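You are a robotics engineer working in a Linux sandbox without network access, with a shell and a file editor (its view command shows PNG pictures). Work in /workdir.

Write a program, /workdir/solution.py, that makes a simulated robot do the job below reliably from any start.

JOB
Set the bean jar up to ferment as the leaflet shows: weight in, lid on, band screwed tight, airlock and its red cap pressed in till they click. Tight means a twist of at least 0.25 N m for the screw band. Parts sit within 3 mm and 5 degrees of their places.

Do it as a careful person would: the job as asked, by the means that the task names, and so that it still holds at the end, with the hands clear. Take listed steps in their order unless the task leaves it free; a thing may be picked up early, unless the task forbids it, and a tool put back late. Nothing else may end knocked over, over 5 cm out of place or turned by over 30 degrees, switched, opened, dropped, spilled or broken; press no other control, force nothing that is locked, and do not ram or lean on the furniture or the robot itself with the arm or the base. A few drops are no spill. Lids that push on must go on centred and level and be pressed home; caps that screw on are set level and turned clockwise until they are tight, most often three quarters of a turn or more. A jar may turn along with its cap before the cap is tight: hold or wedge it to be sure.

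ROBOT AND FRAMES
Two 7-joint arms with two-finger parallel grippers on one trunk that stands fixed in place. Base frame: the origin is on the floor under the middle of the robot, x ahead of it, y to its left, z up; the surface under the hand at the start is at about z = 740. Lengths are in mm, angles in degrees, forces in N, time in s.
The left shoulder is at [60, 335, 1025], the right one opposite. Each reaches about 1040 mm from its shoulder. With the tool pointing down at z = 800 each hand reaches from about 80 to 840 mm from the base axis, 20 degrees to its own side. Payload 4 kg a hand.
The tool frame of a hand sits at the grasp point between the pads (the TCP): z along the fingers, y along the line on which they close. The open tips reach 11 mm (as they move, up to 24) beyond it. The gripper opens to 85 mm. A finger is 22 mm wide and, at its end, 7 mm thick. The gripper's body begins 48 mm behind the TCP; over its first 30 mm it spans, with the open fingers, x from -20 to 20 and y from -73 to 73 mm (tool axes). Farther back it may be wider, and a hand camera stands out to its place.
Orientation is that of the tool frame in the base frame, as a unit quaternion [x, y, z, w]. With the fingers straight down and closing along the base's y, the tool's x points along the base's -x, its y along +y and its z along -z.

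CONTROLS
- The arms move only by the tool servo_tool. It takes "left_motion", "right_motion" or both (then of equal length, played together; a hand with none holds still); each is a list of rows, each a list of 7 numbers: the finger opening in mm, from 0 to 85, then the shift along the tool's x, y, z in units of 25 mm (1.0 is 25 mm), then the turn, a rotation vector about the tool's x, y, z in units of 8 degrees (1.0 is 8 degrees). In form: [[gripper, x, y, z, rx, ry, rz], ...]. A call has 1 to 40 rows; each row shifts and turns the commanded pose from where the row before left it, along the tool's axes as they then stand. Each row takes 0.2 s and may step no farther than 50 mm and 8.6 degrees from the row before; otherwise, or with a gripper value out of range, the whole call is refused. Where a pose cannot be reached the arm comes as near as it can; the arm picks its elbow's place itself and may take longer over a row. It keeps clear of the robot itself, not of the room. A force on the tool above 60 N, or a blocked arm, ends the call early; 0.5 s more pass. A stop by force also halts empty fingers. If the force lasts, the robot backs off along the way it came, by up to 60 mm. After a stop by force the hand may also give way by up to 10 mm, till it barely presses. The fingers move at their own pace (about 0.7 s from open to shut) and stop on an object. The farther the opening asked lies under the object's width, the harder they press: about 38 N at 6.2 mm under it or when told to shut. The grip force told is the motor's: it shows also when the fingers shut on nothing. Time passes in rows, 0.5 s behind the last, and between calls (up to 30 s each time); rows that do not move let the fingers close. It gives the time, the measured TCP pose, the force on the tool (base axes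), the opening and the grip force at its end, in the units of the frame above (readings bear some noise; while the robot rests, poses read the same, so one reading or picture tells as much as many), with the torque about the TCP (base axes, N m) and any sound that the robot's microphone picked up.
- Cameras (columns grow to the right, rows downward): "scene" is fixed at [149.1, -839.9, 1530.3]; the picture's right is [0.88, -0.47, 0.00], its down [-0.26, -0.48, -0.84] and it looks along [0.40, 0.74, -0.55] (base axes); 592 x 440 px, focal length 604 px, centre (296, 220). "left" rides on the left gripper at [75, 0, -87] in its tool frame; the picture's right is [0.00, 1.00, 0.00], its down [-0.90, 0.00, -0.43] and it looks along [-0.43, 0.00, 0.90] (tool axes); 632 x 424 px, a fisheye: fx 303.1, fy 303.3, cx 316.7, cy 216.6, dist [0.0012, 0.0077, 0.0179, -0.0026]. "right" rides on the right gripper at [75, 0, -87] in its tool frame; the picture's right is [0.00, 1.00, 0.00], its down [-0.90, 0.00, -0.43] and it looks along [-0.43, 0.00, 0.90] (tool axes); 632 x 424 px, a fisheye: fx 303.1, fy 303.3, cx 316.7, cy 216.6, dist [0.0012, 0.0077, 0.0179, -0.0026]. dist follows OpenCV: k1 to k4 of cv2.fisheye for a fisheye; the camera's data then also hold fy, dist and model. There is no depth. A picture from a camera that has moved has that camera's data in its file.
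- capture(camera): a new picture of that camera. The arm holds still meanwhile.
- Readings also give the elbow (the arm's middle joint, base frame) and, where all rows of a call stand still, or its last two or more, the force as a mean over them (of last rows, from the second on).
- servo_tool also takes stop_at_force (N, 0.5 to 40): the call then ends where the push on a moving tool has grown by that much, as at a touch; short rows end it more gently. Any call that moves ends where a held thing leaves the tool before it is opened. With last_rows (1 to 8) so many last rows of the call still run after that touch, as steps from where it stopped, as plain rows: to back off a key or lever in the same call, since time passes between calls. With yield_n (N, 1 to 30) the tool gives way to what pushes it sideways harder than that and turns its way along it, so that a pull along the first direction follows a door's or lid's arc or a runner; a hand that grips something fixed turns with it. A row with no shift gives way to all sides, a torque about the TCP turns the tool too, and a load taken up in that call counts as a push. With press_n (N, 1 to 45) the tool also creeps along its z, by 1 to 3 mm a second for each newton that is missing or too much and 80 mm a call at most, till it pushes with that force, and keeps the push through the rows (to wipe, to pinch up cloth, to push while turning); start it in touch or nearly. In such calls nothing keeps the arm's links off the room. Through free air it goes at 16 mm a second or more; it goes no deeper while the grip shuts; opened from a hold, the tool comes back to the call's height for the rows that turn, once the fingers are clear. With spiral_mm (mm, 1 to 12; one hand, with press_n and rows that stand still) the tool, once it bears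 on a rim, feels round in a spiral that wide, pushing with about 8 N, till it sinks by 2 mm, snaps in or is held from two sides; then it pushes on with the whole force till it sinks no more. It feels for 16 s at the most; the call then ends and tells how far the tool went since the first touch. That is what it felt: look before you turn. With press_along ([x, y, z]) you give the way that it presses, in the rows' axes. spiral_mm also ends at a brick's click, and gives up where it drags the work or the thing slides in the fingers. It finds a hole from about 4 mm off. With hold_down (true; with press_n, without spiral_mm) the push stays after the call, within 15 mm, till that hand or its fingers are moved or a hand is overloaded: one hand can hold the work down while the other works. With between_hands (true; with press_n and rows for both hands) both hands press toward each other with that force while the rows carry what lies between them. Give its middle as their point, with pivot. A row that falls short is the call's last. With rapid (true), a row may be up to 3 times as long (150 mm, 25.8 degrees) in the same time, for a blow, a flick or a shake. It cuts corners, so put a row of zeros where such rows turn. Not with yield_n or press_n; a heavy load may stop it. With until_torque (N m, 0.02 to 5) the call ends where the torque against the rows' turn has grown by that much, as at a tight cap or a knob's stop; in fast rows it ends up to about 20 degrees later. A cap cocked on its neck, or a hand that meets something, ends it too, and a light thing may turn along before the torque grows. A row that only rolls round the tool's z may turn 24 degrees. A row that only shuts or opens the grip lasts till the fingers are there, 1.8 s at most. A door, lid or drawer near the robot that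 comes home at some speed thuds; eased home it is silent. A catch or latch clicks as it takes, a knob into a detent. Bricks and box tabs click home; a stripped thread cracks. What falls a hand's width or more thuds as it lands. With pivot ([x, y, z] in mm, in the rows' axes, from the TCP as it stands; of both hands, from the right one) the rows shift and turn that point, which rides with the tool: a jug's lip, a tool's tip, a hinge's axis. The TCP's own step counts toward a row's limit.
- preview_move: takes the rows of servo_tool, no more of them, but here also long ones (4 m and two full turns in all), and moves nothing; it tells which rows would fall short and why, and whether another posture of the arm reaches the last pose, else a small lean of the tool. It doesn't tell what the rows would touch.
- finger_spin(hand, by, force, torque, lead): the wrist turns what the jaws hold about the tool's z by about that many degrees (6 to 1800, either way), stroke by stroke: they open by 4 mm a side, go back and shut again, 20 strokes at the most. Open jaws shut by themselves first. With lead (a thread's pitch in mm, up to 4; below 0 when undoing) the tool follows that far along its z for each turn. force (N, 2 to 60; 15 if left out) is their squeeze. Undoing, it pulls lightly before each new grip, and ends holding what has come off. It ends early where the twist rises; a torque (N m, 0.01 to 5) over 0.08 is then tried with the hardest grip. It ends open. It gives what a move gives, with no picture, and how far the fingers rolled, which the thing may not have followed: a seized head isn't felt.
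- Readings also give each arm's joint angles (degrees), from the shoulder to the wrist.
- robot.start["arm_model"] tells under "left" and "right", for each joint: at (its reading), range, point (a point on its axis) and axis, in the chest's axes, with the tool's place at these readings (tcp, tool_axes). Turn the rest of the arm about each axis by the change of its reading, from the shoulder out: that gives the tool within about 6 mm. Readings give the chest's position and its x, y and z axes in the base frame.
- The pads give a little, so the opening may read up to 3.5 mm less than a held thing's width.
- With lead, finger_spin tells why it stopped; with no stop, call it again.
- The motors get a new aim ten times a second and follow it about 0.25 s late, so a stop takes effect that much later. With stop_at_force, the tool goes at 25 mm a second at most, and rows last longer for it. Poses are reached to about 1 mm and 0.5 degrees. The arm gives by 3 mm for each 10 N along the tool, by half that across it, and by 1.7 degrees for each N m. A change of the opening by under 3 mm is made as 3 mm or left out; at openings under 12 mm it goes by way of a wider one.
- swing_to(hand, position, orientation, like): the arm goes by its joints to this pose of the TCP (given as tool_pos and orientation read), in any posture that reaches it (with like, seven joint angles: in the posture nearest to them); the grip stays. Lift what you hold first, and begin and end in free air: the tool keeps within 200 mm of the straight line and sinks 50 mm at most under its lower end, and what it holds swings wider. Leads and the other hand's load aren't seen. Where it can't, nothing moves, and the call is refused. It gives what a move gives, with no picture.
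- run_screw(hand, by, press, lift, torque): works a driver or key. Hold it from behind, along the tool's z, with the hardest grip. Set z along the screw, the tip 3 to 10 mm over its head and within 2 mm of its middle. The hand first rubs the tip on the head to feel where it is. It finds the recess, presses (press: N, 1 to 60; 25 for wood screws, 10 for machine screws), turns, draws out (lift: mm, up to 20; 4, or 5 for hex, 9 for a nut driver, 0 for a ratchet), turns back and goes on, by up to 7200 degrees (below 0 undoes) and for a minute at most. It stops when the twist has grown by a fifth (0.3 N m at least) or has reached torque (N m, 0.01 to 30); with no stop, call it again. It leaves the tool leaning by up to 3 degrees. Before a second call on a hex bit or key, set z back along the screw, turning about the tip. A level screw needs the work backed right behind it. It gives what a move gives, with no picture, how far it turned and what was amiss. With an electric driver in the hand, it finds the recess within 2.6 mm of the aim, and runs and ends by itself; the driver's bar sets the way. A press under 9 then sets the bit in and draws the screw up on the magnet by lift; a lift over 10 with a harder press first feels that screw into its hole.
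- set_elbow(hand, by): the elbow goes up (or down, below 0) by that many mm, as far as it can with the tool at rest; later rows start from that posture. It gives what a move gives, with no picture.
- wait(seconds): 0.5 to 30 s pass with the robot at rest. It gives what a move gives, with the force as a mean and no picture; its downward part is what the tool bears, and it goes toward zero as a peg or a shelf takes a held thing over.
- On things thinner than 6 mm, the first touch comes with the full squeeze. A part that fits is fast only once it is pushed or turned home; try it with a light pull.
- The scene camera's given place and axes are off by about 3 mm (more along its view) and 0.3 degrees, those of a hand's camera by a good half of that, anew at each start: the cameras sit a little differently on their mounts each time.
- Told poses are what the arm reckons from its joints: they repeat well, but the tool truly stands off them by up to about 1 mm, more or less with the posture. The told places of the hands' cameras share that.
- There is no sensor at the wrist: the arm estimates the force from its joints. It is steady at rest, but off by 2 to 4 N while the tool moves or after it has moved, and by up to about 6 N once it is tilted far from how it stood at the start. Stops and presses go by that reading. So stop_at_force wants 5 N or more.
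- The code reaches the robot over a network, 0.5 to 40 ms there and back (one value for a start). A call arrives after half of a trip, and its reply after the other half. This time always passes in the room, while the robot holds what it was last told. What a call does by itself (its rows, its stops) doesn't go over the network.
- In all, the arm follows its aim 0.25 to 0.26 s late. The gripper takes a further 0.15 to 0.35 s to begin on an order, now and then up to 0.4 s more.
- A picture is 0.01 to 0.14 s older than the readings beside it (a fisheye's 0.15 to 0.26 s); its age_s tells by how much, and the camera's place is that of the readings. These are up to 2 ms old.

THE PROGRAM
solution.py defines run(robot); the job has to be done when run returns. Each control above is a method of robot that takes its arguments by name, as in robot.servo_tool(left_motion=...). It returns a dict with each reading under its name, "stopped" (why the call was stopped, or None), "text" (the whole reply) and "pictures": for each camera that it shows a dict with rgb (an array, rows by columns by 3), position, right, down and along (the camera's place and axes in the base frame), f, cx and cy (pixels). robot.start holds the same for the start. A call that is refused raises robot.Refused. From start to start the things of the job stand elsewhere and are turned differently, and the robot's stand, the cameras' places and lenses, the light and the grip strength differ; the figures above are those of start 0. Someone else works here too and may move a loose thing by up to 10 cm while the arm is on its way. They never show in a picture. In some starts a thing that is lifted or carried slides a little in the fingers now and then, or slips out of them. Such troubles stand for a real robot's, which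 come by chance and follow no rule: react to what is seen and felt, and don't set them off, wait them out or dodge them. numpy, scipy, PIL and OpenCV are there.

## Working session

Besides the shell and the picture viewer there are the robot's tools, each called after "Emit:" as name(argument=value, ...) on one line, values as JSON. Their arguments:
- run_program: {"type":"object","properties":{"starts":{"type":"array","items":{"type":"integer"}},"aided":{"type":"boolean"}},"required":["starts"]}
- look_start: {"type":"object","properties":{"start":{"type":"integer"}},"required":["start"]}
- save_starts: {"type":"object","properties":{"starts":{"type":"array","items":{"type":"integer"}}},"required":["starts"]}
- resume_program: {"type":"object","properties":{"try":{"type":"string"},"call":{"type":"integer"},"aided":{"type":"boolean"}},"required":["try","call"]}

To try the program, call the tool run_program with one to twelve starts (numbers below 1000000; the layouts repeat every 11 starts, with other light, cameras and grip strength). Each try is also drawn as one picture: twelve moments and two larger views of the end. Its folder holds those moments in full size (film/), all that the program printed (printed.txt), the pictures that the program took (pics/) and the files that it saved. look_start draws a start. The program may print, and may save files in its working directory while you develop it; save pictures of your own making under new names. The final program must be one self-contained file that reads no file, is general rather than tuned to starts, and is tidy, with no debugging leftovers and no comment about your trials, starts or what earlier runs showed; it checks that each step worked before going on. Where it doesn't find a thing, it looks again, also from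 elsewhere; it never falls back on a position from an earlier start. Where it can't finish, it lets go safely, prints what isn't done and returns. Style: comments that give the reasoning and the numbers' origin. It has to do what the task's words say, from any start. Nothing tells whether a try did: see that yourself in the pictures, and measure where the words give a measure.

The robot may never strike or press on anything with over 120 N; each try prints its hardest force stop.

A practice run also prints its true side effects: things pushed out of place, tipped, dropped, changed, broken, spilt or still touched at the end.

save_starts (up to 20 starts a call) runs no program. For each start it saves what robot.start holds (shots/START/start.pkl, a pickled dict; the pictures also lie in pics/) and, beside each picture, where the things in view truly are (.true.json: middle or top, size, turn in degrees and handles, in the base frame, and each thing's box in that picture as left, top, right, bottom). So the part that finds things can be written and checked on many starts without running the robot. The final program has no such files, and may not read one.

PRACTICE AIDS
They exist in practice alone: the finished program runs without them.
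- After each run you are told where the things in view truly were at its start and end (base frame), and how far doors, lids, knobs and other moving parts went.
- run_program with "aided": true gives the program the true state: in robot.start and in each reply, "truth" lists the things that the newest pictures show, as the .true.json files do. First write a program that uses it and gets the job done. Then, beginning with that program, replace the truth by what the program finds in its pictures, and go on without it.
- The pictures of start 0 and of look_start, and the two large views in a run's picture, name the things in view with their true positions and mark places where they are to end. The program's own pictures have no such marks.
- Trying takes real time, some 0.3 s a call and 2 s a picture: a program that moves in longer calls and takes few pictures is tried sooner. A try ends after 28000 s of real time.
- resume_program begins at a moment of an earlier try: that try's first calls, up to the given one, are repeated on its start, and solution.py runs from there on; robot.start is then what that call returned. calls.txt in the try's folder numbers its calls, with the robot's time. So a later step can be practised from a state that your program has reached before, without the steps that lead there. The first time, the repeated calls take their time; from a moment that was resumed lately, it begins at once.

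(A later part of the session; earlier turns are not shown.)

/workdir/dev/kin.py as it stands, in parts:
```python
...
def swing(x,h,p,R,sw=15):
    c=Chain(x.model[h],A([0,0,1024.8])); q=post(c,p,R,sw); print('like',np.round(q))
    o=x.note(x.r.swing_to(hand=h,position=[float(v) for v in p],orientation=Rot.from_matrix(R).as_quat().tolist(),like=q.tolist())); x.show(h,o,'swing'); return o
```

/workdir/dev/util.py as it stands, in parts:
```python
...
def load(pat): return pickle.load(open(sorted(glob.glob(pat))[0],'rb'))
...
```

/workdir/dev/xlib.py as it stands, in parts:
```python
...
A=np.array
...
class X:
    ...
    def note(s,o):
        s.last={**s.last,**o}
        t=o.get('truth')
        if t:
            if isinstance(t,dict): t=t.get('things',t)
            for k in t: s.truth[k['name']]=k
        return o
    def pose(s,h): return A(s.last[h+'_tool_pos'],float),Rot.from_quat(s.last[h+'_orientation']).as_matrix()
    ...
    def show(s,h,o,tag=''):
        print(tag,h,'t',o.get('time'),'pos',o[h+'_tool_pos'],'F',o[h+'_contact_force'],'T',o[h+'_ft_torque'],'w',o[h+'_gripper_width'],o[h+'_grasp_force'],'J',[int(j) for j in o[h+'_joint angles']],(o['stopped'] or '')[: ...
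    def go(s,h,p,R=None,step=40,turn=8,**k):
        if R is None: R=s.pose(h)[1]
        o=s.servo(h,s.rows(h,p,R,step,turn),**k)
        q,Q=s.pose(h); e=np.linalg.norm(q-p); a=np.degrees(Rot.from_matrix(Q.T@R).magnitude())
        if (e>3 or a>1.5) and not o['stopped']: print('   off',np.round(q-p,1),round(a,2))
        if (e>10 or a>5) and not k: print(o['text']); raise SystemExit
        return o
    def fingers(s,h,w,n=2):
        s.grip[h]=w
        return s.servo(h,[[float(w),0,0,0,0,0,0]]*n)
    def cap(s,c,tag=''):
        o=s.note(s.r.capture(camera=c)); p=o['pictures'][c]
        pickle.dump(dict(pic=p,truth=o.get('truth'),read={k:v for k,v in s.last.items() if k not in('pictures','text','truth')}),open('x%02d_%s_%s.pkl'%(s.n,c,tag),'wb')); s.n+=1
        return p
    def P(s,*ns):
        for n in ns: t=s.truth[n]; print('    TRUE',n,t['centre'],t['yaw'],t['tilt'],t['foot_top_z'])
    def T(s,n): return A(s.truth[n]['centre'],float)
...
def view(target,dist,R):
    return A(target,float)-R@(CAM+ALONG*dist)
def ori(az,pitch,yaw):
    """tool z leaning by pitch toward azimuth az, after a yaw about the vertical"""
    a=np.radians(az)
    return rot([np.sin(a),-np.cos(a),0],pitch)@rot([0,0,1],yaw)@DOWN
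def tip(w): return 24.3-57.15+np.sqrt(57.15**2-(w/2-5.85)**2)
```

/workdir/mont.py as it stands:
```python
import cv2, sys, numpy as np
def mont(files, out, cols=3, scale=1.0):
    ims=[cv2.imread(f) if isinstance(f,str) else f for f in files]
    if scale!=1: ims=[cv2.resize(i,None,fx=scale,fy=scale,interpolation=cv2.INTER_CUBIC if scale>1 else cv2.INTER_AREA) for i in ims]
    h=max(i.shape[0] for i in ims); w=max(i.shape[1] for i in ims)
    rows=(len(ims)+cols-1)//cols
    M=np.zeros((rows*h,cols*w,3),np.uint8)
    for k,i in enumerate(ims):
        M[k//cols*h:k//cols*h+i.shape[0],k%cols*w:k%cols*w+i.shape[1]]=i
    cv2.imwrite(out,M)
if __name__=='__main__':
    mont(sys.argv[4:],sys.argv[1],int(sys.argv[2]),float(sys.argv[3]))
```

```bash
cd /workdir; cat dev/model9.py | head -30; python3 - <<'E'
import pickle
s=pickle.load(open('shots/0/start.pkl','rb'))
for k,v in s.items():
    if k=='pictures':
        for c,p in v.items(): print(c,{a:(b if a!='rgb' else b.shape) for a,b in p.items()})
    elif k=='text': print('text',v[:200])
    else: print(k,v)
E
cat shots/0/pics/000_scene.true.json | head -c 2500; ls runs/012_start9 runs/010_start9; rm -f view/*.png; python3 mont.py view/a.png 3 0.85 shots/{0,1,2,3}/pics/000_{scene,left,right}.png
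```

```text
X.model={'left': {'at': [-13.28, 18.58, -51.77, 82.02, 14.52, 86.33, 142.05], 'range': [[-175.0, 175.0], [-126.0, 126.0], [-175.0, 175.0], [2.0, 145.0], [-175.0, 175.0], [-117.0, 117.0], [-175.0, 175.0]], 'point': [[60.0, 330.0, -128.4], [58.8, 335.2, 0.0], [122.5, 356.8, 199.4], [184.1, 367.3, 400.4], [344.4, 234.5, 388.8], [427.7, 169.4, 382.0], [427.6, 169.2, 214.6]], 'axis': [[0.0, 0.0, -1.0], [-0.2298, 0.9732, 0.0], [0.3101, 0.0732, 0.9479], [0.5824, 0.7734, -0.2503], [0.7872, -0.6134, -0.0637], [0.6147, 0.7888, -0.0001], [0.0002, -0.0003, -1.0]], 'slides': [False, False, False, False, False, False, False], 'tcp': [427.6, 169.2, 72.5], 'tool_axes': [[-1.0, -0.0004, -0.0002], [-0.0004, 1.0, -0.0003], [0.0002, -0.0003, -1.0]]}, 'right': {'at': [-15.26, 29.96, -53.06, 77.1, 23.66, 84.34, 143.63], 'range': [[-175.0, 175.0], [-126.0, 126.0], [-175.0, 175.0], [2.0, 145.0], [-175.0, 175.0], [-117.0, 117.0], [-175.0, 175.0]], 'point': [[60.0, -330.0, -128.4], [58.6, -335.2, 0.0], [158.3, -369.0, 182.3], [256.4, -391.8, 367.1], [420.3, -264.2, 349.0], [505.2, -201.7, 338.5], [505.1, -201.7, 171.0]], 'axis': [[0.0, 0.0, 1.0], [0.2632, 0.9647, 0.0], [-0.4817, 0.1314, -0.8664], [-0.5098, 0.7621, 0.3991], [-0.8023, -0.5886, 0.0991], [-0.5916, 0.8062, -0.0003], [0.0002, 0.0006, 1.0]], 'slides': [False, False, False, False, False, False, False], 'tcp': [505.0, -201.8, 29.0], 'tool_axes': [[-1.0, 0.0017, 0.0002], [0.0017, 1.0, -0.0006], [-0.0002, -0.0006, -1.0]]}}
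stopped None
text time: 0.0
left_tool_pos: [427.2, 170.8, 1088.1]
left_orientation: [0.0, 1.0, 0.0, 0.001]
left_contact_force: [0.0, 0.0, 0.0]
left_ft_torque: [0.0, 0.0, 0.0]
left_gripper_width: 85.1
left_grasp_force: 
time 0.0
left_tool_pos [427.2, 170.8, 1088.1]
left_orientation [0.0, 1.0, 0.0, 0.001]
left_contact_force [0.0, 0.0, 0.0]
left_ft_torque [0.0, 0.0, 0.0]
left_gripper_width 85.1
left_grasp_force 0.0
left_joint angles [-2.2, 14.8, -33.7, 84.2, 8.2, 83.4, 148.4]
left_elbow [164.2, 339.7, 1432.1]
right_tool_pos [442.4, -125.0, 1099.3]
right_orientation [0.0, 1.0, -0.001, 0.0]
right_contact_force [0.0, 0.0, 0.0]
right_ft_torque [0.0, 0.0, 0.0]
right_gripper_width 85.1
right_grasp_force 0.1
right_joint angles [7.5, 19.3, -30.5, 76.0, 9.7, 87.3, 143.0]
right_elbow [196.0, -319.1, 1423.0]
chest position [0.0, 0.0, 1024.7]
chest axes [[1.0, -0.0004, 0.0], [0.0004, 1.0, 0.0], [0.0, 0.0, 1.0]]
scene {'position': array([ 149.1, -839.9, 1530.3]), 'right': array([ 0.8812, -0.4727,  0.    ]), 'down': array([-0.258 , -0.481 , -0.8379]), 'along': array([ 0.396 ,  0.7384, -0.5458]), 'f': 604.4, 'cx': 296.0, 'cy': 220.0, 'age_s': 0.043, 'rgb': (440, 592, 3)}
right {'position': array([ 367.8, -124.3, 1186.7]), 'right': array([-2.0e-04,  1.0e+00, -2.9e-03]), 'down': array([0.9029, 0.0014, 0.4299]), 'along': array([ 0.4299, -0.0024, -0.9029]), 'f': 303.1, 'cx': 316.7, 'cy': 216.6, 'fy': 303.3, 'dist': array([ 0.0012,  0.0077,  0.0179, -0.0026]), 'model': 'fisheye', 'age_s': 0.189, 'rgb': (424, 632, 3)}
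left {'position': array([ 350.7,  171.6, 1175.3]), 'right': array([-5.0e-04,  1.0e+00, -2.1e-03]), 'down': array([0.9022, 0.0013, 0.4313]), 'along': array([ 0.4313, -0.0017, -0.9022]), 'f': 303.1, 'cx': 316.7, 'cy': 216.6, 'fy': 303.3, 'dist': array([ 0.0012,  0.0077,  0.0179, -0.0026]), 'model': 'fisheye', 'age_s': 0.183, 'rgb': (424, 632, 3)}
arm_model {'left': {'at': [-2.19, 14.85, -33.7, 84.18, 8.23, 83.38, 148.42], 'range': [[-175.0, 175.0], [-126.0, 126.0], [-175.0, 175.0], [2.0, 145.0], [-175.0, 175.0], [-117.0, 117.0], [-175.0, 175.0]], 'point': [[60.0, 330.0, -128.4], [59.8, 335.4, 0.0], [113.4, 343.8, 203.4], [164.1, 340.4, 407.6], [337.3, 226.6, 384.8], [426.9, 171.4, 372.7], [427.0, 171.1, 205.2]], 'axis': [[0.0, 0.0, -1.0], [-0.0382, 0.9993, 0.0], [0.256, 0.0098, 0.9666], [0.5042, 0.8518, -0.1422], [0.8465, -0.5201, -0.114], [0.5235, 0.852, 0.0001], [0.0012, -0.0006, -1.0]], 'slides': [False, False, False, False, False, False, False], 'tcp': [427.1, 171.0, 63.2], 'tool_axes': [[-1.0, -0.0001, -0.0012], [-0.0001, 1.0, -0.0006], [0.0012, -0.0006, -1.0]]}, 'right': {'at': [7.45, 19.3, -30.48, 76.02, 9.7, 87.27, 143.01], 'range': [[-175.0, 175.0], [-126.0, 126.0], [-175.0, 175.0], [2.0, 145.0], [-175.0, 175.0], [-117.0, 117.0], [-175.0, 175.0]], 'point': [[60.0, -330.0, -128.4], [60.7, -335.3, 0.0], [130.5, -332.6, 198.6], [195.7, -318.6, 398.2], [358.2, -188.3, 389.2], [442.7, -124.5, 384.0], [442.5, -124.5, 216.6]], 'axis': [[0.0, 0.0, 1.0], [-0.1297, 0.9916, 0.0], [-0.3277, -0.0429, -0.9438], [-0.5865, 0.7924, 0.1676], [-0.798, -0.6008, 0.0484], [-0.6015, 0.7989, -0.0006], [0.0002, 0.001, 1.0]], 'slides': [False, False, False, False, False, False, False], 'tcp': [442.5, -124.7, 74.5], 'tool_axes': [[-1.0, 0.0002, 0.0002], [0.0002, 1.0, -0.001], [-0.0002, -0.001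, -1.0]]}}
{"time_s": 0.0, "things": [{"name": "bean jar", "centre": [660.0, -24.0, 807.0], "size": [62.0, 62.0, 135.0], "yaw": -70.0, "tilt": 0, "foot_top_z": [740.0, 875.0], "box": [311, 227, 343, 298]}, {"name": "pickle weight", "centre": [619.0, 216.0, 761.0], "size": [44.0, 44.0, 26.0], "yaw": -174.0, "tilt": 0, "foot_top_z": [748.0, 774.0], "box": [248, 221, 267, 237]}, {"name": "vented lid", "centre": [674.0, 282.0, 759.0], "size": [52.0, 52.0, 23.0], "yaw": 83.0, "tilt": 0, "foot_top_z": [748.0, 771.0], "box": [256, 202, 277, 217]}, {"name": "screw band", "centre": [584.0, 119.0, 755.0], "size": [61.0, 61.0, 18.0], "yaw": -170.0, "tilt": 13, "foot_top_z": [739.0, 772.0], "box": [247, 243, 277, 270]}, {"name": "airlock", "centre": [653.0, -143.0, 764.0], "size": [32.0, 32.0, 93.0], "yaw": -107.0, "tilt": 90, "foot_top_z": [748.0, 780.0], "box": [330, 306, 381, 325]}, {"name": "airlock cap", "centre": [732.0, -229.0, 755.0], "size": [38.0, 38.0, 15.0], "yaw": -171.0, "tilt": 0, "foot_top_z": [748.0, 763.0], "box": [406, 324, 429, 344]}, {"name": "pale green peg board", "centre": [685.0, -196.0, 754.0], "size": [200.0, 220.0, 28.0], "yaw": -95.0, "tilt": 0, "foot_top_z": [740.0, 768.0], "box": [311, 288, 465, 392]}, {"name": "pale green board", "centre": [698.0, 182.0, 744.0], "size": [200.0, 220.0, 8.0], "yaw": -99.0, "tilt": 0, "foot_top_z": [740.0, 748.0], "box": [239, 202, 354, 265]}]}runs/010_start9:
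calls.txt
film
film.png
pics
printed.txt
solution.py
x00_right_touch.pkl
x01_left_touch.pkl
x02_right_in.pkl
x03_left_in.pkl
x04_left_in.pkl

runs/012_start9:
calls.txt
film
film.png
pics
printed.txt
solution.py
x00_right_in.pkl
x01_right_cap.pkl
x02_right_held.pkl
x03_right_pre.pkl
x04_right_pre.pkl
x05_right_touch.pkl
x06_right_in.pkl
x07_right_in.pkl
x08_right_in.pkl
x09_right_in.pkl
x10_right_in.pkl
```

View /workdir/view/a.png

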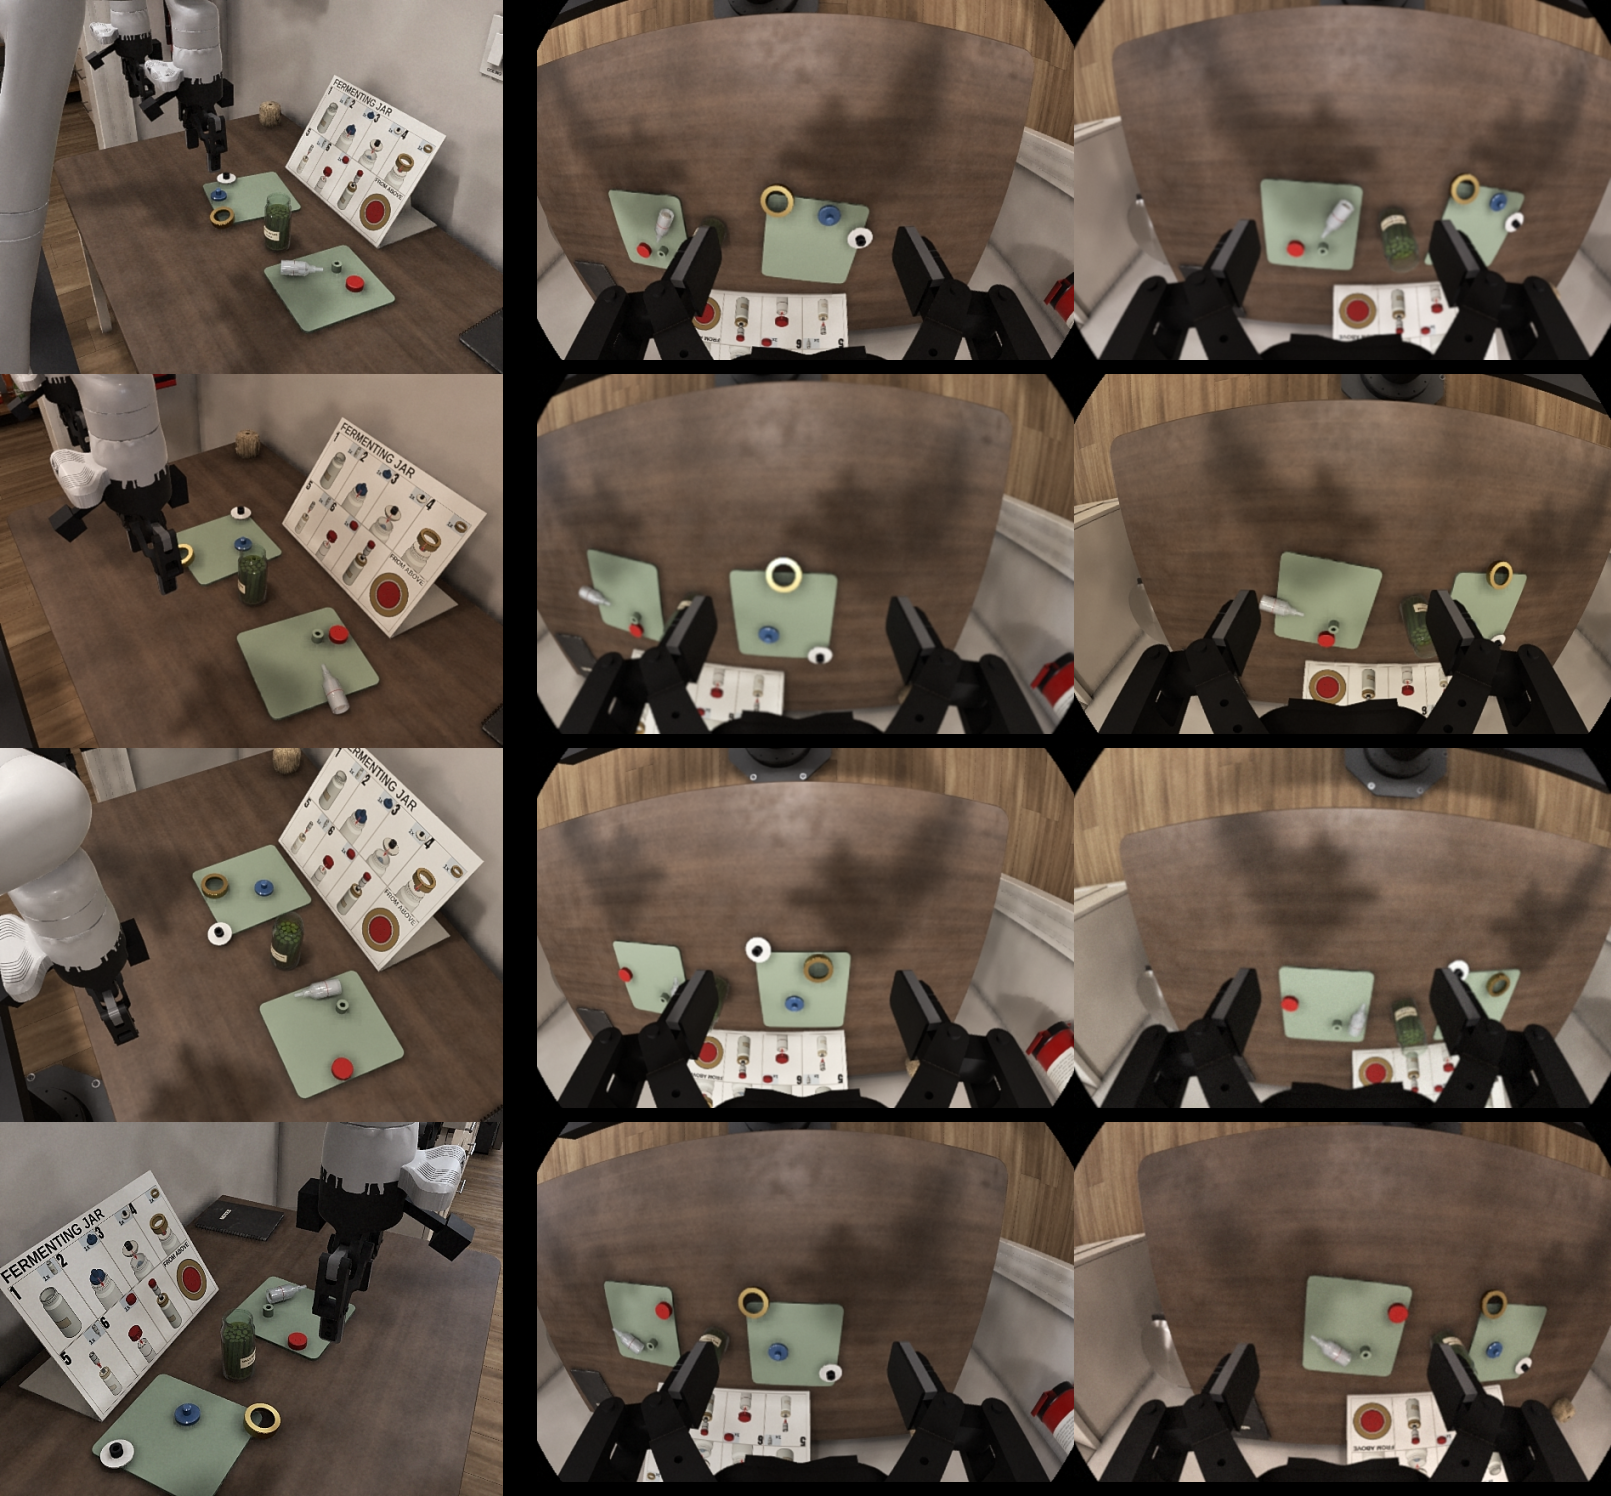

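```bash
cd /workdir; ls runs/00[2-9]*/*.pkl | sed 's/runs\///' | tr '\n' ' '; cat dev/show.py; rm -f view/*.png; python3 - <<'E'
import sys; sys.path.insert(0,'dev')
from util import *
ims=[]
for f in sorted(glob.glob('runs/005_start9/x*.pkl')):
    d=pickle.load(open(f,'rb')); im=np.ascontiguousarray(d['pic']['rgb'][...,::-1])
    if 'scene' in f: continue
    im=im[60:424,116:516].copy(); cv2.putText(im,f.split('/')[-1][:-4],(5,15),0,.5,(0,255,255),1); ims.append(im)
print(len(ims))
mont(ims[:16],'view/a.png',4,1.0)
E
```

```text
002_start0/x00_left_screw_band.pkl 002_start0/x01_left_screw_band.pkl 002_start0/x02_left_pickle_weight.pkl 002_start0/x03_left_pickle_weight.pkl 002_start0/x04_left_vented_lid.pkl 002_start0/x05_left_vented_lid.pkl 002_start0/x06_right_airlock.pkl 002_start0/x07_right_airlock.pkl 002_start0/x08_right_airlock_cap.pkl 002_start0/x09_right_airlock_cap.pkl 002_start0/x10_left_jar.pkl 002_start0/x11_left_jar.pkl 002_start0/x12_left_jarside.pkl 002_start0/x13_scene_.pkl 003_start0/x00_right_hand0.pkl 003_start0/x01_right_hand70.pkl 003_start0/x02_right_hand70_62.pkl 003_start0/x03_left_own62.pkl 003_start0/x04_right_hand70_38.pkl 003_start0/x05_left_own38.pkl 003_start0/x06_right_hand70_15.pkl 003_start0/x07_left_own15.pkl 003_start0/x08_right_hand70_0.pkl 003_start0/x09_left_own0.pkl 003_start0/x10_right_hand160.pkl 003_start0/x11_left_screw_band.pkl 003_start0/x12_left_pickle_weight.pkl 003_start0/x13_left_vented_lid.pkl 003_start0/x14_right_airlock.pkl 003_start0/x15_right_airlock_cap.pkl 004_start9/x00_right_jar.pkl 004_start9/x01_right_jar.pkl 004_start9/x02_scene_.pkl 004_start9/x03_scene_.pkl 004_start9/x04_right_hold.pkl 004_start9/x05_scene_.pkl 004_start9/x06_left_rim.pkl 004_start9/x07_left_rim.pkl 004_start9/x08_left_over.pkl 004_start9/x09_left_held.pkl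 004_start9/x10_left_held.pkl 004_start9/x11_left_held.pkl 004_start9/x12_right_side.pkl 004_start9/x13_left_in.pkl 004_start9/x14_right_side.pkl 004_start9/x15_left_after.pkl 004_start9/x16_right_side.pkl 004_start9/x17_left_over.pkl 004_start9/x18_left_held.pkl 004_start9/x19_left_held.pkl 004_start9/x20_left_held.pkl 004_start9/x21_right_side.pkl 004_start9/x22_left_in.pkl 004_start9/x23_right_side.pkl 004_start9/x24_left_after.pkl 004_start9/x25_right_side.pkl 004_start9/x26_scene_.pkl 005_start9/x00_right_jar.pkl 005_start9/x01_right_jar.pkl 005_start9/x02_scene_.pkl 005_start9/x03_scene_.pkl 005_start9/x04_right_hold.pkl 005_start9/x05_scene_.pkl 005_start9/x06_left_rim.pkl 005_start9/x07_left_rim.pkl 005_start9/x08_left_over.pkl 005_start9/x09_left_held.pkl 005_start9/x10_left_held.pkl 005_start9/x11_left_held.pkl 005_start9/x12_right_side.pkl 005_start9/x13_left_in.pkl 005_start9/x14_right_side.pkl 005_start9/x15_left_after.pkl 005_start9/x16_right_side.pkl 005_start9/x17_left_over.pkl 005_start9/x18_left_held.pkl 005_start9/x19_left_held.pkl 005_start9/x20_left_held.pkl 005_start9/x21_right_side.pkl 005_start9/x22_left_in.pkl 005_start9/x23_right_side.pkl 005_start9/x24_left_after.pkl 005_start9/x25_right_side.pkl 005_start9/x26_scene_.pkl 006_start9/x00_scene_.pkl 006_start9/x01_scene_.pkl 006_start9/x02_left_after.pkl 006_start9/x03_left_after.pkl 006_start9/x04_left_band.pkl 006_start9/x05_left_held.pkl 006_start9/x06_left_held.pkl 006_start9/x07_left_held.pkl 006_start9/x08_right_side.pkl 006_start9/x09_right_side.pkl 007_start9/x00_right_s.pkl 007_start9/x01_right_s.pkl 007_start9/x02_right_s.pkl 007_start9/x03_right_s.pkl 007_start9/x04_right_s.pkl 007_start9/x05_right_s.pkl 007_start9/x06_right_s.pkl 007_start9/x07_right_s.pkl 007_start9/x08_right_s.pkl 008_start9/x00_right_s.pkl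 008_start9/x01_right_s.pkl 008_start9/x02_right_s.pkl 008_start9/x03_right_s.pkl 008_start9/x04_right_s.pkl 008_start9/x05_left_done.pkl 008_start9/x06_right_s.pkl 009_start9/x00_right_air.pkl 009_start9/x01_right_held.pkl 009_start9/x02_right_pre.pkl 009_start9/x03_left_pre.pkl # show.py RUN cols scale idx...   (idx of the x*.pkl pictures)
from util import *
D=sorted(glob.glob('/workdir/runs/%03d_*'%int(sys.argv[1])))[0]+'/'
ims=[]
for i in sys.argv[4:]:
    f=glob.glob(D+'x%02d_*'%int(i))[0]; im=np.ascontiguousarray(load(f)['pic']['rgb'][...,::-1])
    cv2.putText(im,f.split('/')[-1][:-4],(5,15),0,.5,(0,255,255),1); ims.append(im)
mont(ims,'/workdir/view/a.png',int(sys.argv[2]),float(sys.argv[3]))
23
```

View /workdir/view/a.png

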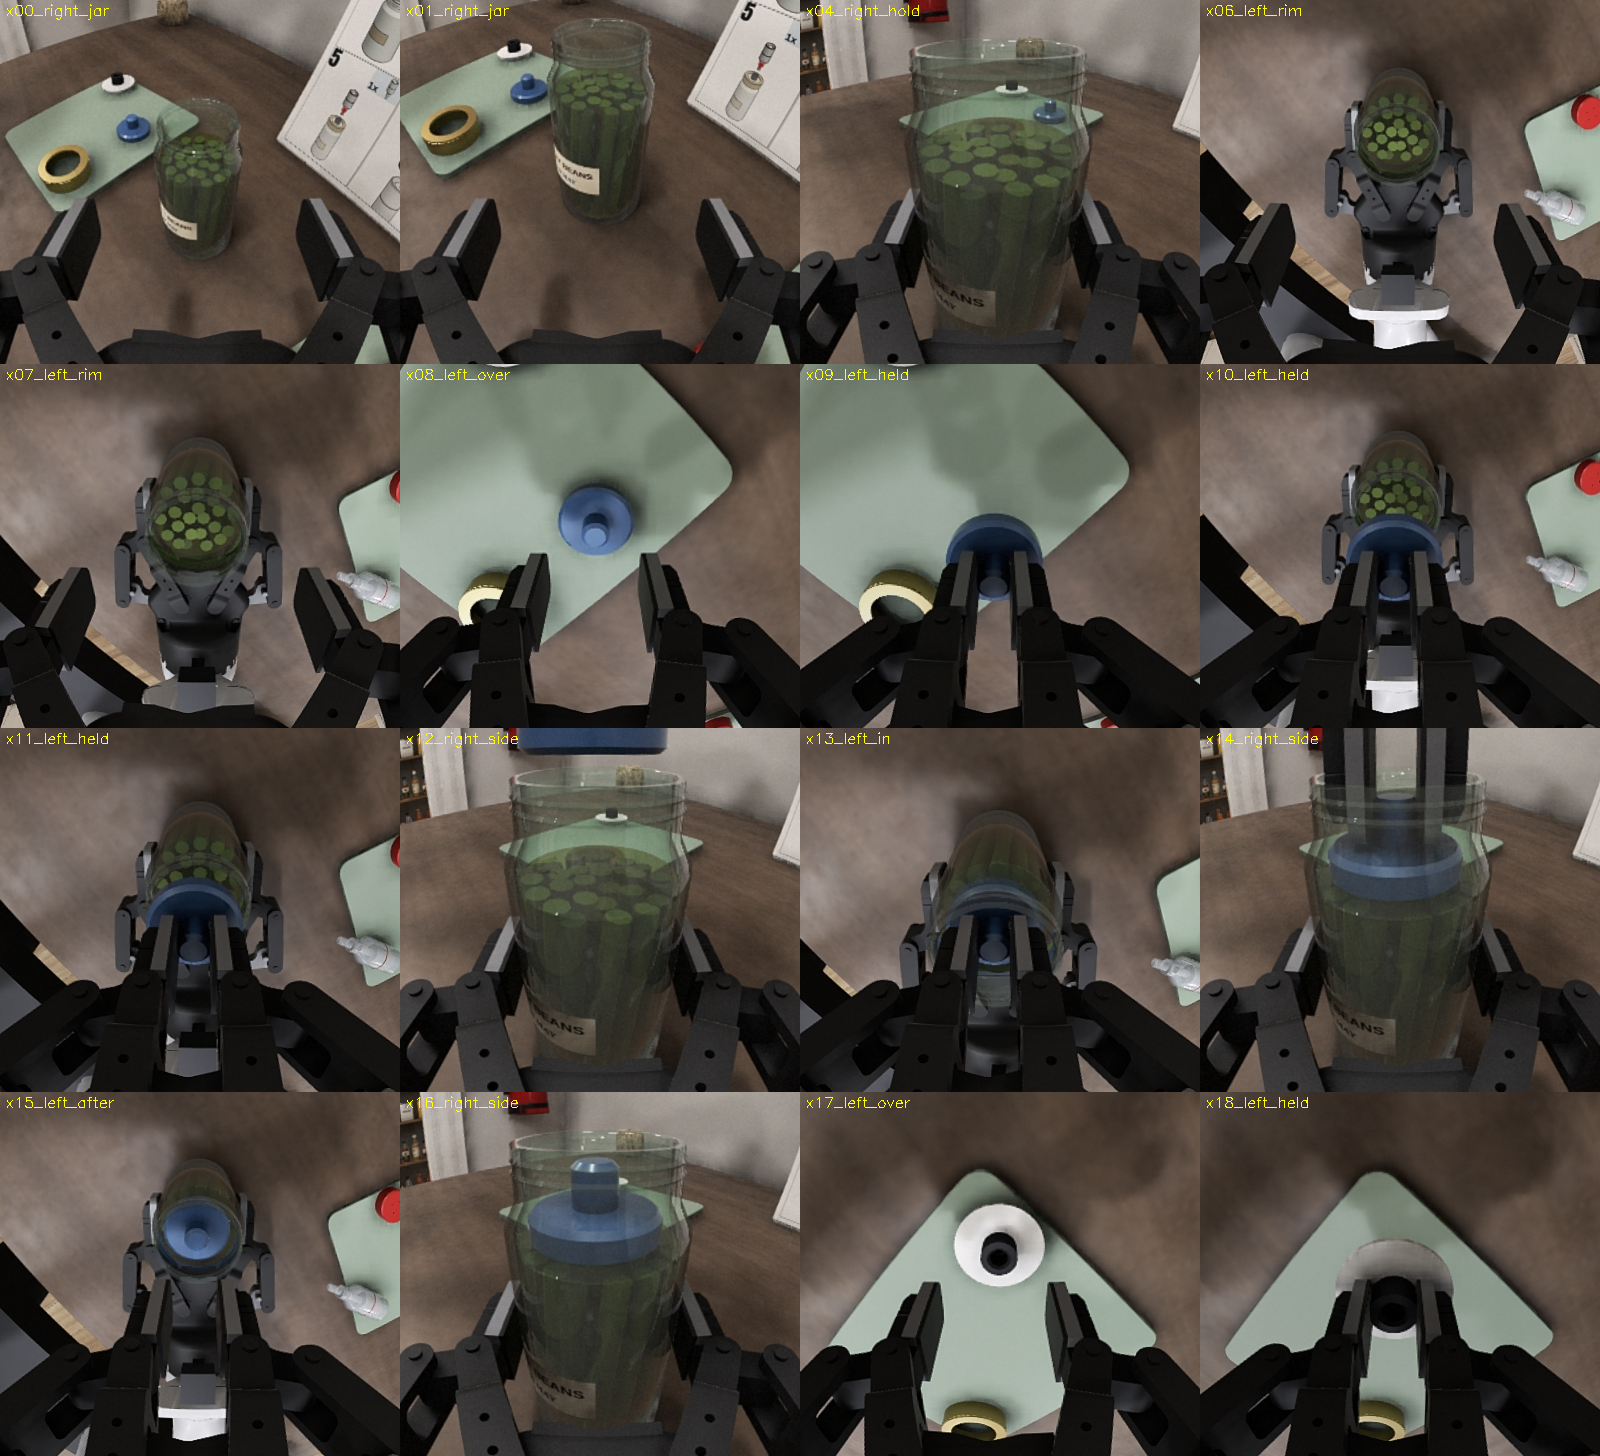

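```bash
cd /workdir; cat b.sh; cat > dev/e9.py <<'E'
def scan(x,h,c,R,z0,z1,ds,dirs):
    for d in dirs:
        for e in ds:
            p=A([c[0],c[1],0.])+e*A(d,float)
            x.quiet=True
            x.go(h,p+[0,0,z0],R,step=5); x.go(h,p+[0,0,z0],R,step=5); f0=A(x.last[h+'_contact_force'])
            o=x.go(h,p+[0,0,z1],R,step=2,stop_at_force=7)
            print('  off',d,e,'stop',np.round(x.pose(h)[0]-p,1),'dF',np.round(A(o[h+'_contact_force'])-f0,1),bool(o['stopped']))
            q=x.pose(h)[0]; x.go(h,[q[0],q[1],z0],R,step=5,stop_at_force=40)
    x.quiet=False
_show=X.show
X.quiet=False
X.show=lambda s,*a,**k: None if s.quiet else _show(s,*a,**k)
def run(robot):
    x=X(robot); Z=A([0,0,1.])
    J=x.T('bean jar'); W=A([500,-40,0.]); az=70
    h='right'; u=A([np.cos(np.radians(az)),np.sin(np.radians(az)),0])
    R=ori(az,72,180+az); g=A([J[0],J[1],830])-5*u
    swing(x,h,g-90*u+90*Z,R)
    x.go(h,g-90*u,R); x.go(h,g,R,step=15); x.fingers(h,0,1)
    x.go(h,g+12*Z,R,step=5)
    g2=A([W[0],W[1],830])-5*u
    x.go(h,g2+12*Z,R,step=15)
    x.go(h,g2,R,step=3); x.fingers(h,85,1); x.cap('scene'); x.P('bean jar')
    J=x.T('bean jar')
    R=ori(az,90,180+az); g=A([J[0],J[1],834])-9*u
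    x.go(h,g,R,step=5); x.fingers(h,0,1); x.cap(h,'hold'); x.cap('scene'); x.P('bean jar')
    J=x.T('bean jar')
    h='left'; R=ori(0,0,160)
    swing(x,h,[450,200,1000],R)
    ds=(-3,-2,-1,0,1,2,3); dirs=([1,0,0],[0,1,0])
    for n,w,zt,z0,z1,zend in (('pickle weight',14,761,918,900,875),('vented lid',20,758,915,898,898),('screw band',61,752,912,886,886)):
        t=x.T(n); x.grip[h]=min(85,w+25)
        x.go(h,[t[0],t[1],960],R); x.go(h,[t[0],t[1],830],R); x.cap(h,'over'); t=x.T(n); x.go(h,[t[0],t[1],830],R)
        x.go(h,[t[0],t[1],zt+tip(w)],R,step=15); x.fingers(h,0,1)
        x.go(h,[t[0],t[1],950],R,step=25)
        x.go(h,[J[0],J[1],950],R,step=25)
        x.go(h,[J[0],J[1],z0],R,step=15); x.cap('right','side'); x.cap('left','own'); x.P(n,'bean jar')
        scan(x,h,J,R,z0,z1,ds,dirs)
        x.go(h,[J[0],J[1],z0],R,step=15); x.cap('right','side'); x.P(n,'bean jar')
        x.go(h,[J[0],J[1],zend],R,step=2,stop_at_force=6); x.cap('right','side')
        if w<60: x.fingers(h,w+5,3); x.go(h,[J[0],J[1],950],R,step=10); x.cap('right','after'); x.P(n)
    o=x.note(robot.finger_spin(hand='left',by=900,force=30,torque=0.45,lead=4)); x.show(h,o); x.grip[h]=85; x.fingers(h,85,1)
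    p,R=x.pose(h); x.go(h,p+[0,0,60],R,step=10); x.cap(h,'done'); x.cap('right','done'); x.P('screw band')
E
./b.sh dev/xlib.py dev/kin.py dev/model9.py dev/e9.py
```

```text
#!/bin/bash
cat "$@" > /workdir/solution.py
```

Emit:
run_program(starts=[9], aided=true)

```text
start 9: the program ran to its end; ended at 387 s after 238 calls; force stops 0; side effects: ferment jar is still touched; picture: runs/013_start9/film.png
truly, at the start (base frame, mm): bean jar middle [690.0, -15.0, 807.0], turned -83.0 degrees; pickle weight middle [704.0, 149.0, 761.0], turned -20.0 degrees; vented lid middle [732.0, 269.0, 759.0], turned 105.0 degrees; screw band middle [604.0, 129.0, 757.0], turned -35.0 degrees; airlock middle [575.0, -249.0, 764.0], turned 36.0 degrees; airlock cap middle [662.0, -168.0, 755.0], turned -97.0 degrees; pale green peg board middle [681.0, -252.0, 754.0], turned -97.0 degrees; pale green board middle [664.0, 195.0, 744.0], turned -78.0 degrees
truly, at the end (base frame, mm): bean jar middle [500.0, -38.0, 807.0], turned -83.0 degrees; pickle weight middle [500.0, -38.0, 855.0], turned -21.0 degrees; vented lid middle [500.0, -37.0, 880.0], turned 107.0 degrees; screw band middle [500.0, -38.0, 871.0], turned -65.0 degrees; airlock middle [575.0, -249.0, 764.0], turned 36.0 degrees; airlock cap middle [662.0, -168.0, 755.0], turned -97.0 degrees; pale green peg board middle [681.0, -252.0, 754.0], turned -97.0 degrees; pale green board middle [664.0, 195.0, 744.0], turned -78.0 degrees
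.16, 0.11] w 60.8 33.7 J [28, 42, -24, 65, 17, 75, -30]  
 left t 229.3 pos [500.4, -39.5, 912.2] F [-0.4, 0.6, -0.4] T [-0.18, 0.03, 0.06] w 60.8 33.5 J [28, 44, -23, 69, 17, 69, -31]  
    TRUE screw band [501.0, -40.0, 898.0] -35.0 0 [889.0, 907.0]
    TRUE bean jar [500.0, -40.0, 808.0] -83.0 0 [740.0, 875.0]
  off [1, 0, 0] -3 stop [7.000e-01 1.000e-01 8.946e+02] dF [-0.6 -0.5  0.7] True
  off [1, 0, 0] -2 stop [ 1.000e+00 -6.000e-01  8.917e+02] dF [0.9 0.9 0.7] True
  off [1, 0, 0] -1 stop [ 1.000e-01 -4.000e-01  8.916e+02] dF [-0.7  0.1  1.2] True
  off [1, 0, 0] 0 stop [-1.000e-01 -6.000e-01  8.917e+02] dF [-0.7 -1.6  1.6] True
  off [1, 0, 0] 1 stop [-7.000e-01 -5.000e-01  8.918e+02] dF [-1.1 -1.1  2. ] True
  off [1, 0, 0] 2 stop [-8.000e-01  0.000e+00  8.968e+02] dF [-1.2 -1.   1.5] True
  off [1, 0, 0] 3 stop [ 3.000e-01 -2.000e-01  8.999e+02] dF [0.5 0.9 0.5] True
  off [0, 1, 0] -3 stop [-2.000e-01 -9.000e-01  9.017e+02] dF [-0.7 -0.7  0.8] True
  off [0, 1, 0] -2 stop [4.000e-01 1.000e-01 8.959e+02] dF [ 0.1  1.1 -0.3] True
  off [0, 1, 0] -1 stop [5.000e-01 2.000e-01 8.924e+02] dF [ 0.1 -1.2  2.2] True
  off [0, 1, 0] 0 stop [ 2.000e-01 -3.000e-01  8.936e+02] dF [ 0.3  0.9 -0.4] True
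  off [0, 1, 0] 1 stop [-4.000e-01 -6.000e-01  8.912e+02] dF [0.1 1.2 0.8] True
  off [0, 1, 0] 2 stop [-1.000e-01 -1.100e+00  8.913e+02] dF [ 1.6 -1.   0.6] True
  off [0, 1, 0] 3 stop [-5.000e-01 -1.300e+00  8.914e+02] dF [ 0.8 -0.6  0.4] True
 left t 312.5 pos [500.1, -39.4, 912.0] F [-0.5, 0.6, -0.3] T [-0.09, 0.0, 0.07] w 60.4 33.1 J [30, 43, -19, 68, 14, 69, -29]  
    TRUE screw band [501.0, -40.0, 898.0] -31.0 0 [889.0, 907.0]
    TRUE bean jar [500.0, -37.0, 808.0] -83.0 0 [740.0, 875.0]
 left t 315.2 pos [499.8, -39.3, 897.8] F [-0.7, 0.4, -0.1] T [-0.14, -0.08, -0.04] w 60.4 32.7 J [30, 44, -19, 70, 14, 67, -29] stopped in row 11 (left hand): the force on the tool changed by as much as was asked; the commanded pose now l 
 left t 384.4 pos [500.6, -37.4, 890.9] F [0.0, 0.3, -0.3] T [-0.13, -0.05, -0.06] w 74.4 0.0 J [32, 44, -14, 71, 10, 65, 10] the twist at the wrist rose to the torque asked for {'fingers rolled': 750.0, 'strokes': 7}
 left t 385.6 pos [500.6, -37.4, 890.9] F [0.1, 0.5, -0.6] T [-0.15, -0.04, -0.07] w 85.2 0.1 J [32, 44, -14, 71, 10, 65, 10]  
 left t 387.3 pos [501.1, -38.0, 951.1] F [-0.5, -0.8, -1.2] T [-0.01, -0.03, 0.0] w 85.2 0.1 J [32, 40, -14, 65, 9, 74, 11]  
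    TRUE screw band [500.0, -38.0, 871.0] -65.0 0 [862.0, 880.0]
```

```bash
cd /workdir; grep -E "off|TRUE|spin|Error" runs/013*/printed.txt | cut -c1-150; tail -8 runs/013*/printed.txt | cut -c1-400
```

```text
    TRUE bean jar [500.0, -39.0, 807.0] -83.0 0 [740.0, 875.0]
    TRUE bean jar [500.0, -39.0, 808.0] -83.0 0 [740.0, 875.0]
    TRUE pickle weight [501.0, -39.0, 894.0] -21.0 1 [880.0, 907.0]
    TRUE bean jar [500.0, -39.0, 808.0] -83.0 0 [740.0, 875.0]
  off [1, 0, 0] -3 stop [1.000e+00 2.000e-01 8.998e+02] dF [ 1.1 -0.8  1.5] False
  off [1, 0, 0] -2 stop [1.000e-01 2.000e-01 8.995e+02] dF [-0.4 -1.   2.3] False
  off [1, 0, 0] -1 stop [-2.000e-01 -2.000e-01  8.998e+02] dF [ 0.2 -1.   1.5] False
  off [1, 0, 0] 0 stop [6.000e-01 2.000e-01 8.998e+02] dF [ 0.3 -1.7  0.8] False
  off [1, 0, 0] 1 stop [-8.000e-01  8.000e-01  8.998e+02] dF [-0.5  0.8  1.9] False
  off [1, 0, 0] 2 stop [-9.00e-01 -3.00e-01  9.08e+02] dF [-0.2  0.4  0.2] True
  off [1, 0, 0] 3 stop [-6.000e-01  0.000e+00  9.089e+02] dF [-1.5  0.3  2.2] True
  off [0, 1, 0] -3 stop [8.000e-01 9.000e-01 9.086e+02] dF [-1.4 -0.5  1.1] True
  off [0, 1, 0] -2 stop [5.000e-01 0.000e+00 8.997e+02] dF [-0.3  1.2  1.3] False
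  off [0, 1, 0] -1 stop [1.000e-01 0.000e+00 9.002e+02] dF [0.2 0.1 2.6] False
  off [0, 1, 0] 0 stop [4.000e-01 0.000e+00 8.998e+02] dF [1.5 0.6 0.4] False
  off [0, 1, 0] 1 stop [-4.000e-01  2.000e-01  8.999e+02] dF [-0.2 -0.6  1.2] False
  off [0, 1, 0] 2 stop [-5.000e-01 -5.000e-01  9.011e+02] dF [-0.2 -2.8  2.7] False
  off [0, 1, 0] 3 stop [-1.000e-01 -1.000e+00  9.002e+02] dF [ 0.8 -1.   3.2] False
    TRUE pickle weight [500.0, -40.0, 893.0] -20.0 2 [879.0, 907.0]
    TRUE bean jar [500.0, -39.0, 808.0] -83.0 0 [740.0, 875.0]
    TRUE pickle weight [500.0, -40.0, 855.0] -20.0 0 [842.0, 868.0]
    TRUE vented lid [500.0, -40.0, 892.0] 105.0 0 [880.0, 903.0]
    TRUE bean jar [500.0, -39.0, 808.0] -83.0 0 [740.0, 875.0]
  off [1, 0, 0] -3 stop [1.700e+00 1.000e-01 9.037e+02] dF [ 0.9 -0.2  1.2] True
  off [1, 0, 0] -2 stop [4.000e-01 2.000e-01 9.039e+02] dF [-0.5 -1.2  2.1] True
  off [1, 0, 0] -1 stop [ 8.000e-01 -1.000e-01  9.038e+02] dF [-0.6 -0.6  0.2] True
  off [1, 0, 0] 0 stop [-2.000e-01 -2.000e-01  9.035e+02] dF [-0.4 -0.7  1.2] True
  off [1, 0, 0] 1 stop [-1.200e+00  1.000e-01  9.036e+02] dF [-0.4 -0.1  1.9] True
  off [1, 0, 0] 2 stop [-1.500e+00 -7.000e-01  9.067e+02] dF [-3.3 -1.3 -0.7] True
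  off [1, 0, 0] 3 stop [ 2.000e-01 -8.000e-01  9.095e+02] dF [-0.7 -0.4  1.8] True
  off [0, 1, 0] -3 stop [-1.00e-01  4.00e-01  9.09e+02] dF [0.2 0.  1.4] True
  off [0, 1, 0] -2 stop [3.000e-01 6.000e-01 9.036e+02] dF [ 0.8 -0.3  1.2] True
  off [0, 1, 0] -1 stop [5.000e-01 4.000e-01 9.033e+02] dF [-1.2  0.3  0.4] True
   off [-0.1 -0.4  4.8] 0.47
  off [0, 1, 0] 0 stop [-1.000e-01 -4.000e-01  9.028e+02] dF [0.1 0.1 6. ] False
   off [-0.5  1.  -4.4] 0.6
  off [0, 1, 0] 1 stop [-4.000e-01 -7.000e-01  9.025e+02] dF [-0.4 -0.1  2. ] True
  off [0, 1, 0] 2 stop [-5.000e-01 -1.400e+00  9.026e+02] dF [-0.5 -2.3  2.2] True
  off [0, 1, 0] 3 stop [0.000e+00 6.000e-01 9.084e+02] dF [-0.6 -0.8  1.2] True
    TRUE vented lid [499.0, -39.0, 893.0] 109.0 0 [881.0, 905.0]
    TRUE bean jar [500.0, -39.0, 808.0] -83.0 0 [740.0, 875.0]
    TRUE vented lid [500.0, -40.0, 881.0] 109.0 0 [869.0, 892.0]
    TRUE screw band [501.0, -40.0, 898.0] -35.0 0 [889.0, 907.0]
    TRUE bean jar [500.0, -40.0, 808.0] -83.0 0 [740.0, 875.0]
  off [1, 0, 0] -3 stop [7.000e-01 1.000e-01 8.946e+02] dF [-0.6 -0.5  0.7] True
  off [1, 0, 0] -2 stop [ 1.000e+00 -6.000e-01  8.917e+02] dF [0.9 0.9 0.7] True
  off [1, 0, 0] -1 stop [ 1.000e-01 -4.000e-01  8.916e+02] dF [-0.7  0.1  1.2] True
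  off [1, 0, 0] 0 stop [-1.000e-01 -6.000e-01  8.917e+02] dF [-0.7 -1.6  1.6] True
  off [1, 0, 0] 1 stop [-7.000e-01 -5.000e-01  8.918e+02] dF [-1.1 -1.1  2. ] True
  off [1, 0, 0] 2 stop [-8.000e-01  0.000e+00  8.968e+02] dF [-1.2 -1.   1.5] True
  off [1, 0, 0] 3 stop [ 3.000e-01 -2.000e-01  8.999e+02] dF [0.5 0.9 0.5] True
  off [0, 1, 0] -3 stop [-2.000e-01 -9.000e-01  9.017e+02] dF [-0.7 -0.7  0.8] True
  off [0, 1, 0] -2 stop [4.000e-01 1.000e-01 8.959e+02] dF [ 0.1  1.1 -0.3] True
  off [0, 1, 0] -1 stop [5.000e-01 2.000e-01 8.924e+02] dF [ 0.1 -1.2  2.2] True
  off [0, 1, 0] 0 stop [ 2.000e-01 -3.000e-01  8.936e+02] dF [ 0.3  0.9 -0.4] True
  off [0, 1, 0] 1 stop [-4.000e-01 -6.000e-01  8.912e+02] dF [0.1 1.2 0.8] True
  off [0, 1, 0] 2 stop [-1.000e-01 -1.100e+00  8.913e+02] dF [ 1.6 -1.   0.6] True
  off [0, 1, 0] 3 stop [-5.000e-01 -1.300e+00  8.914e+02] dF [ 0.8 -0.6  0.4] True
    TRUE screw band [501.0, -40.0, 898.0] -31.0 0 [889.0, 907.0]
    TRUE bean jar [500.0, -37.0, 808.0] -83.0 0 [740.0, 875.0]
    TRUE screw band [500.0, -38.0, 871.0] -65.0 0 [862.0, 880.0]
 left t 312.5 pos [500.1, -39.4, 912.0] F [-0.5, 0.6, -0.3] T [-0.09, 0.0, 0.07] w 60.4 33.1 J [30, 43, -19, 68, 14, 69, -29]  
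    TRUE screw band [501.0, -40.0, 898.0] -31.0 0 [889.0, 907.0]
    TRUE bean jar [500.0, -37.0, 808.0] -83.0 0 [740.0, 875.0]
 left t 315.2 pos [499.8, -39.3, 897.8] F [-0.7, 0.4, -0.1] T [-0.14, -0.08, -0.04] w 60.4 32.7 J [30, 44, -19, 70, 14, 67, -29] stopped in row 11 (left hand): the force on the tool changed by as much as was asked; the commanded pose now l 
 left t 384.4 pos [500.6, -37.4, 890.9] F [0.0, 0.3, -0.3] T [-0.13, -0.05, -0.06] w 74.4 0.0 J [32, 44, -14, 71, 10, 65, 10] the twist at the wrist rose to the torque asked for {'fingers rolled': 750.0, 'strokes': 7}
 left t 385.6 pos [500.6, -37.4, 890.9] F [0.1, 0.5, -0.6] T [-0.15, -0.04, -0.07] w 85.2 0.1 J [32, 44, -14, 71, 10, 65, 10]  
 left t 387.3 pos [501.1, -38.0, 951.1] F [-0.5, -0.8, -1.2] T [-0.01, -0.03, 0.0] w 85.2 0.1 J [32, 40, -14, 65, 9, 74, 11]  
    TRUE screw band [500.0, -38.0, 871.0] -65.0 0 [862.0, 880.0]
```

```bash
cd /workdir; cat > dev/e10.py <<'E'
_show=X.show
X.quiet=False
X.show=lambda s,*a,**k: None if s.quiet else _show(s,*a,**k)
def scan(x,h,c,R,z0,z1,ds,dirs):
    for d in dirs:
        for e in ds:
            p=A([c[0],c[1],0.])+e*A(d,float)
            x.quiet=True
            x.go(h,p+[0,0,z0],R,step=5); x.go(h,p+[0,0,z0],R,step=5); f0=A(x.last[h+'_contact_force'])
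            o=x.go(h,p+[0,0,z1],R,step=2,stop_at_force=7)
            print('  scan',np.round(d,1),e,'stop',np.round(x.pose(h)[0]-p,1).tolist(),'dF',np.round(A(o[h+'_contact_force'])-f0,1),bool(o['stopped']),o.get('heard'))
            q=x.pose(h)[0]; x.go(h,[q[0],q[1],z0],R,step=5,stop_at_force=40)
    x.quiet=False
def run(robot):
    x=X(robot); Z=A([0,0,1.]); x.grip={'left':85,'right':0}
    x.go('left',[480,150,1050]); 
    h='right'; x.fingers(h,85,1); p,R=x.pose(h); x.go(h,p-70*R[:,2]+10*Z,R,step=20); x.go(h,p-70*R[:,2]+140*Z,R)
    J=A([500,-38,0.])
    Rl=ori(-55,55,-55); swing(x,'left',view(J+935*Z,250,Rl),Rl)
    t=A([575,-249,764.]); d=A([np.cos(np.radians(124)),np.sin(np.radians(124)),0]); R=ori(0,0,124)
    g=t-15*d; g[2]=775
    swing(x,h,g+150*Z,R); x.grip[h]=60
    x.go(h,g+70*Z,R); x.cap(h,'air'); x.go(h,g,R,step=15); x.cap(h,'air'); x.fingers(h,0,1); x.go(h,g+60*Z,R,step=15); x.cap(h,'held'); x.P('airlock')
    x.go(h,[520,-230,900],R)
    az=70; R=ori(az,90,az+180); u=R[:,2]
    g=J-11*u+(892+61.5+10)*Z
    swing(x,h,g+10*Z-70*u,R); x.cap(h,'pre'); x.go(h,g+10*Z,R,step=15);  x.go(h,g,R,step=15); x.cap(h,'pre'); x.cap('left','pre'); x.P('airlock','vented lid')
    c=g+(x.T('vented lid')-x.T('airlock'))*[1,1,0]
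    scan(x,h,c,R,960,936,(-4,-3,-2,-1,0,1,2,3,4),(u,R[:,1]))
    x.cap('left','pre'); x.P('airlock','vented lid')
    c=x.pose(h)[0]+(x.T('vented lid')-x.T('airlock'))*[1,1,0]; x.go(h,c,R,step=5); x.cap(h,'pre'); x.cap('left','pre'); x.P('airlock','vented lid')
    x.go(h,c-30*Z,R,step=2,stop_at_force=7); x.cap(h,'in'); x.cap('left','in'); x.P('airlock','vented lid')
    x.fingers(h,45,3); x.cap(h,'open'); x.cap('left','open'); x.P('airlock','vented lid')
    x.note(robot.wait(seconds=5)); x.cap('left','open'); x.P('airlock','vented lid')
E
./b.sh dev/xlib.py dev/kin.py dev/model9.py dev/e10.py; tail -2 runs/013*/calls.txt | cut -c1-200
```

```text
237 387.3 s capture
238 387.3 s capture
```

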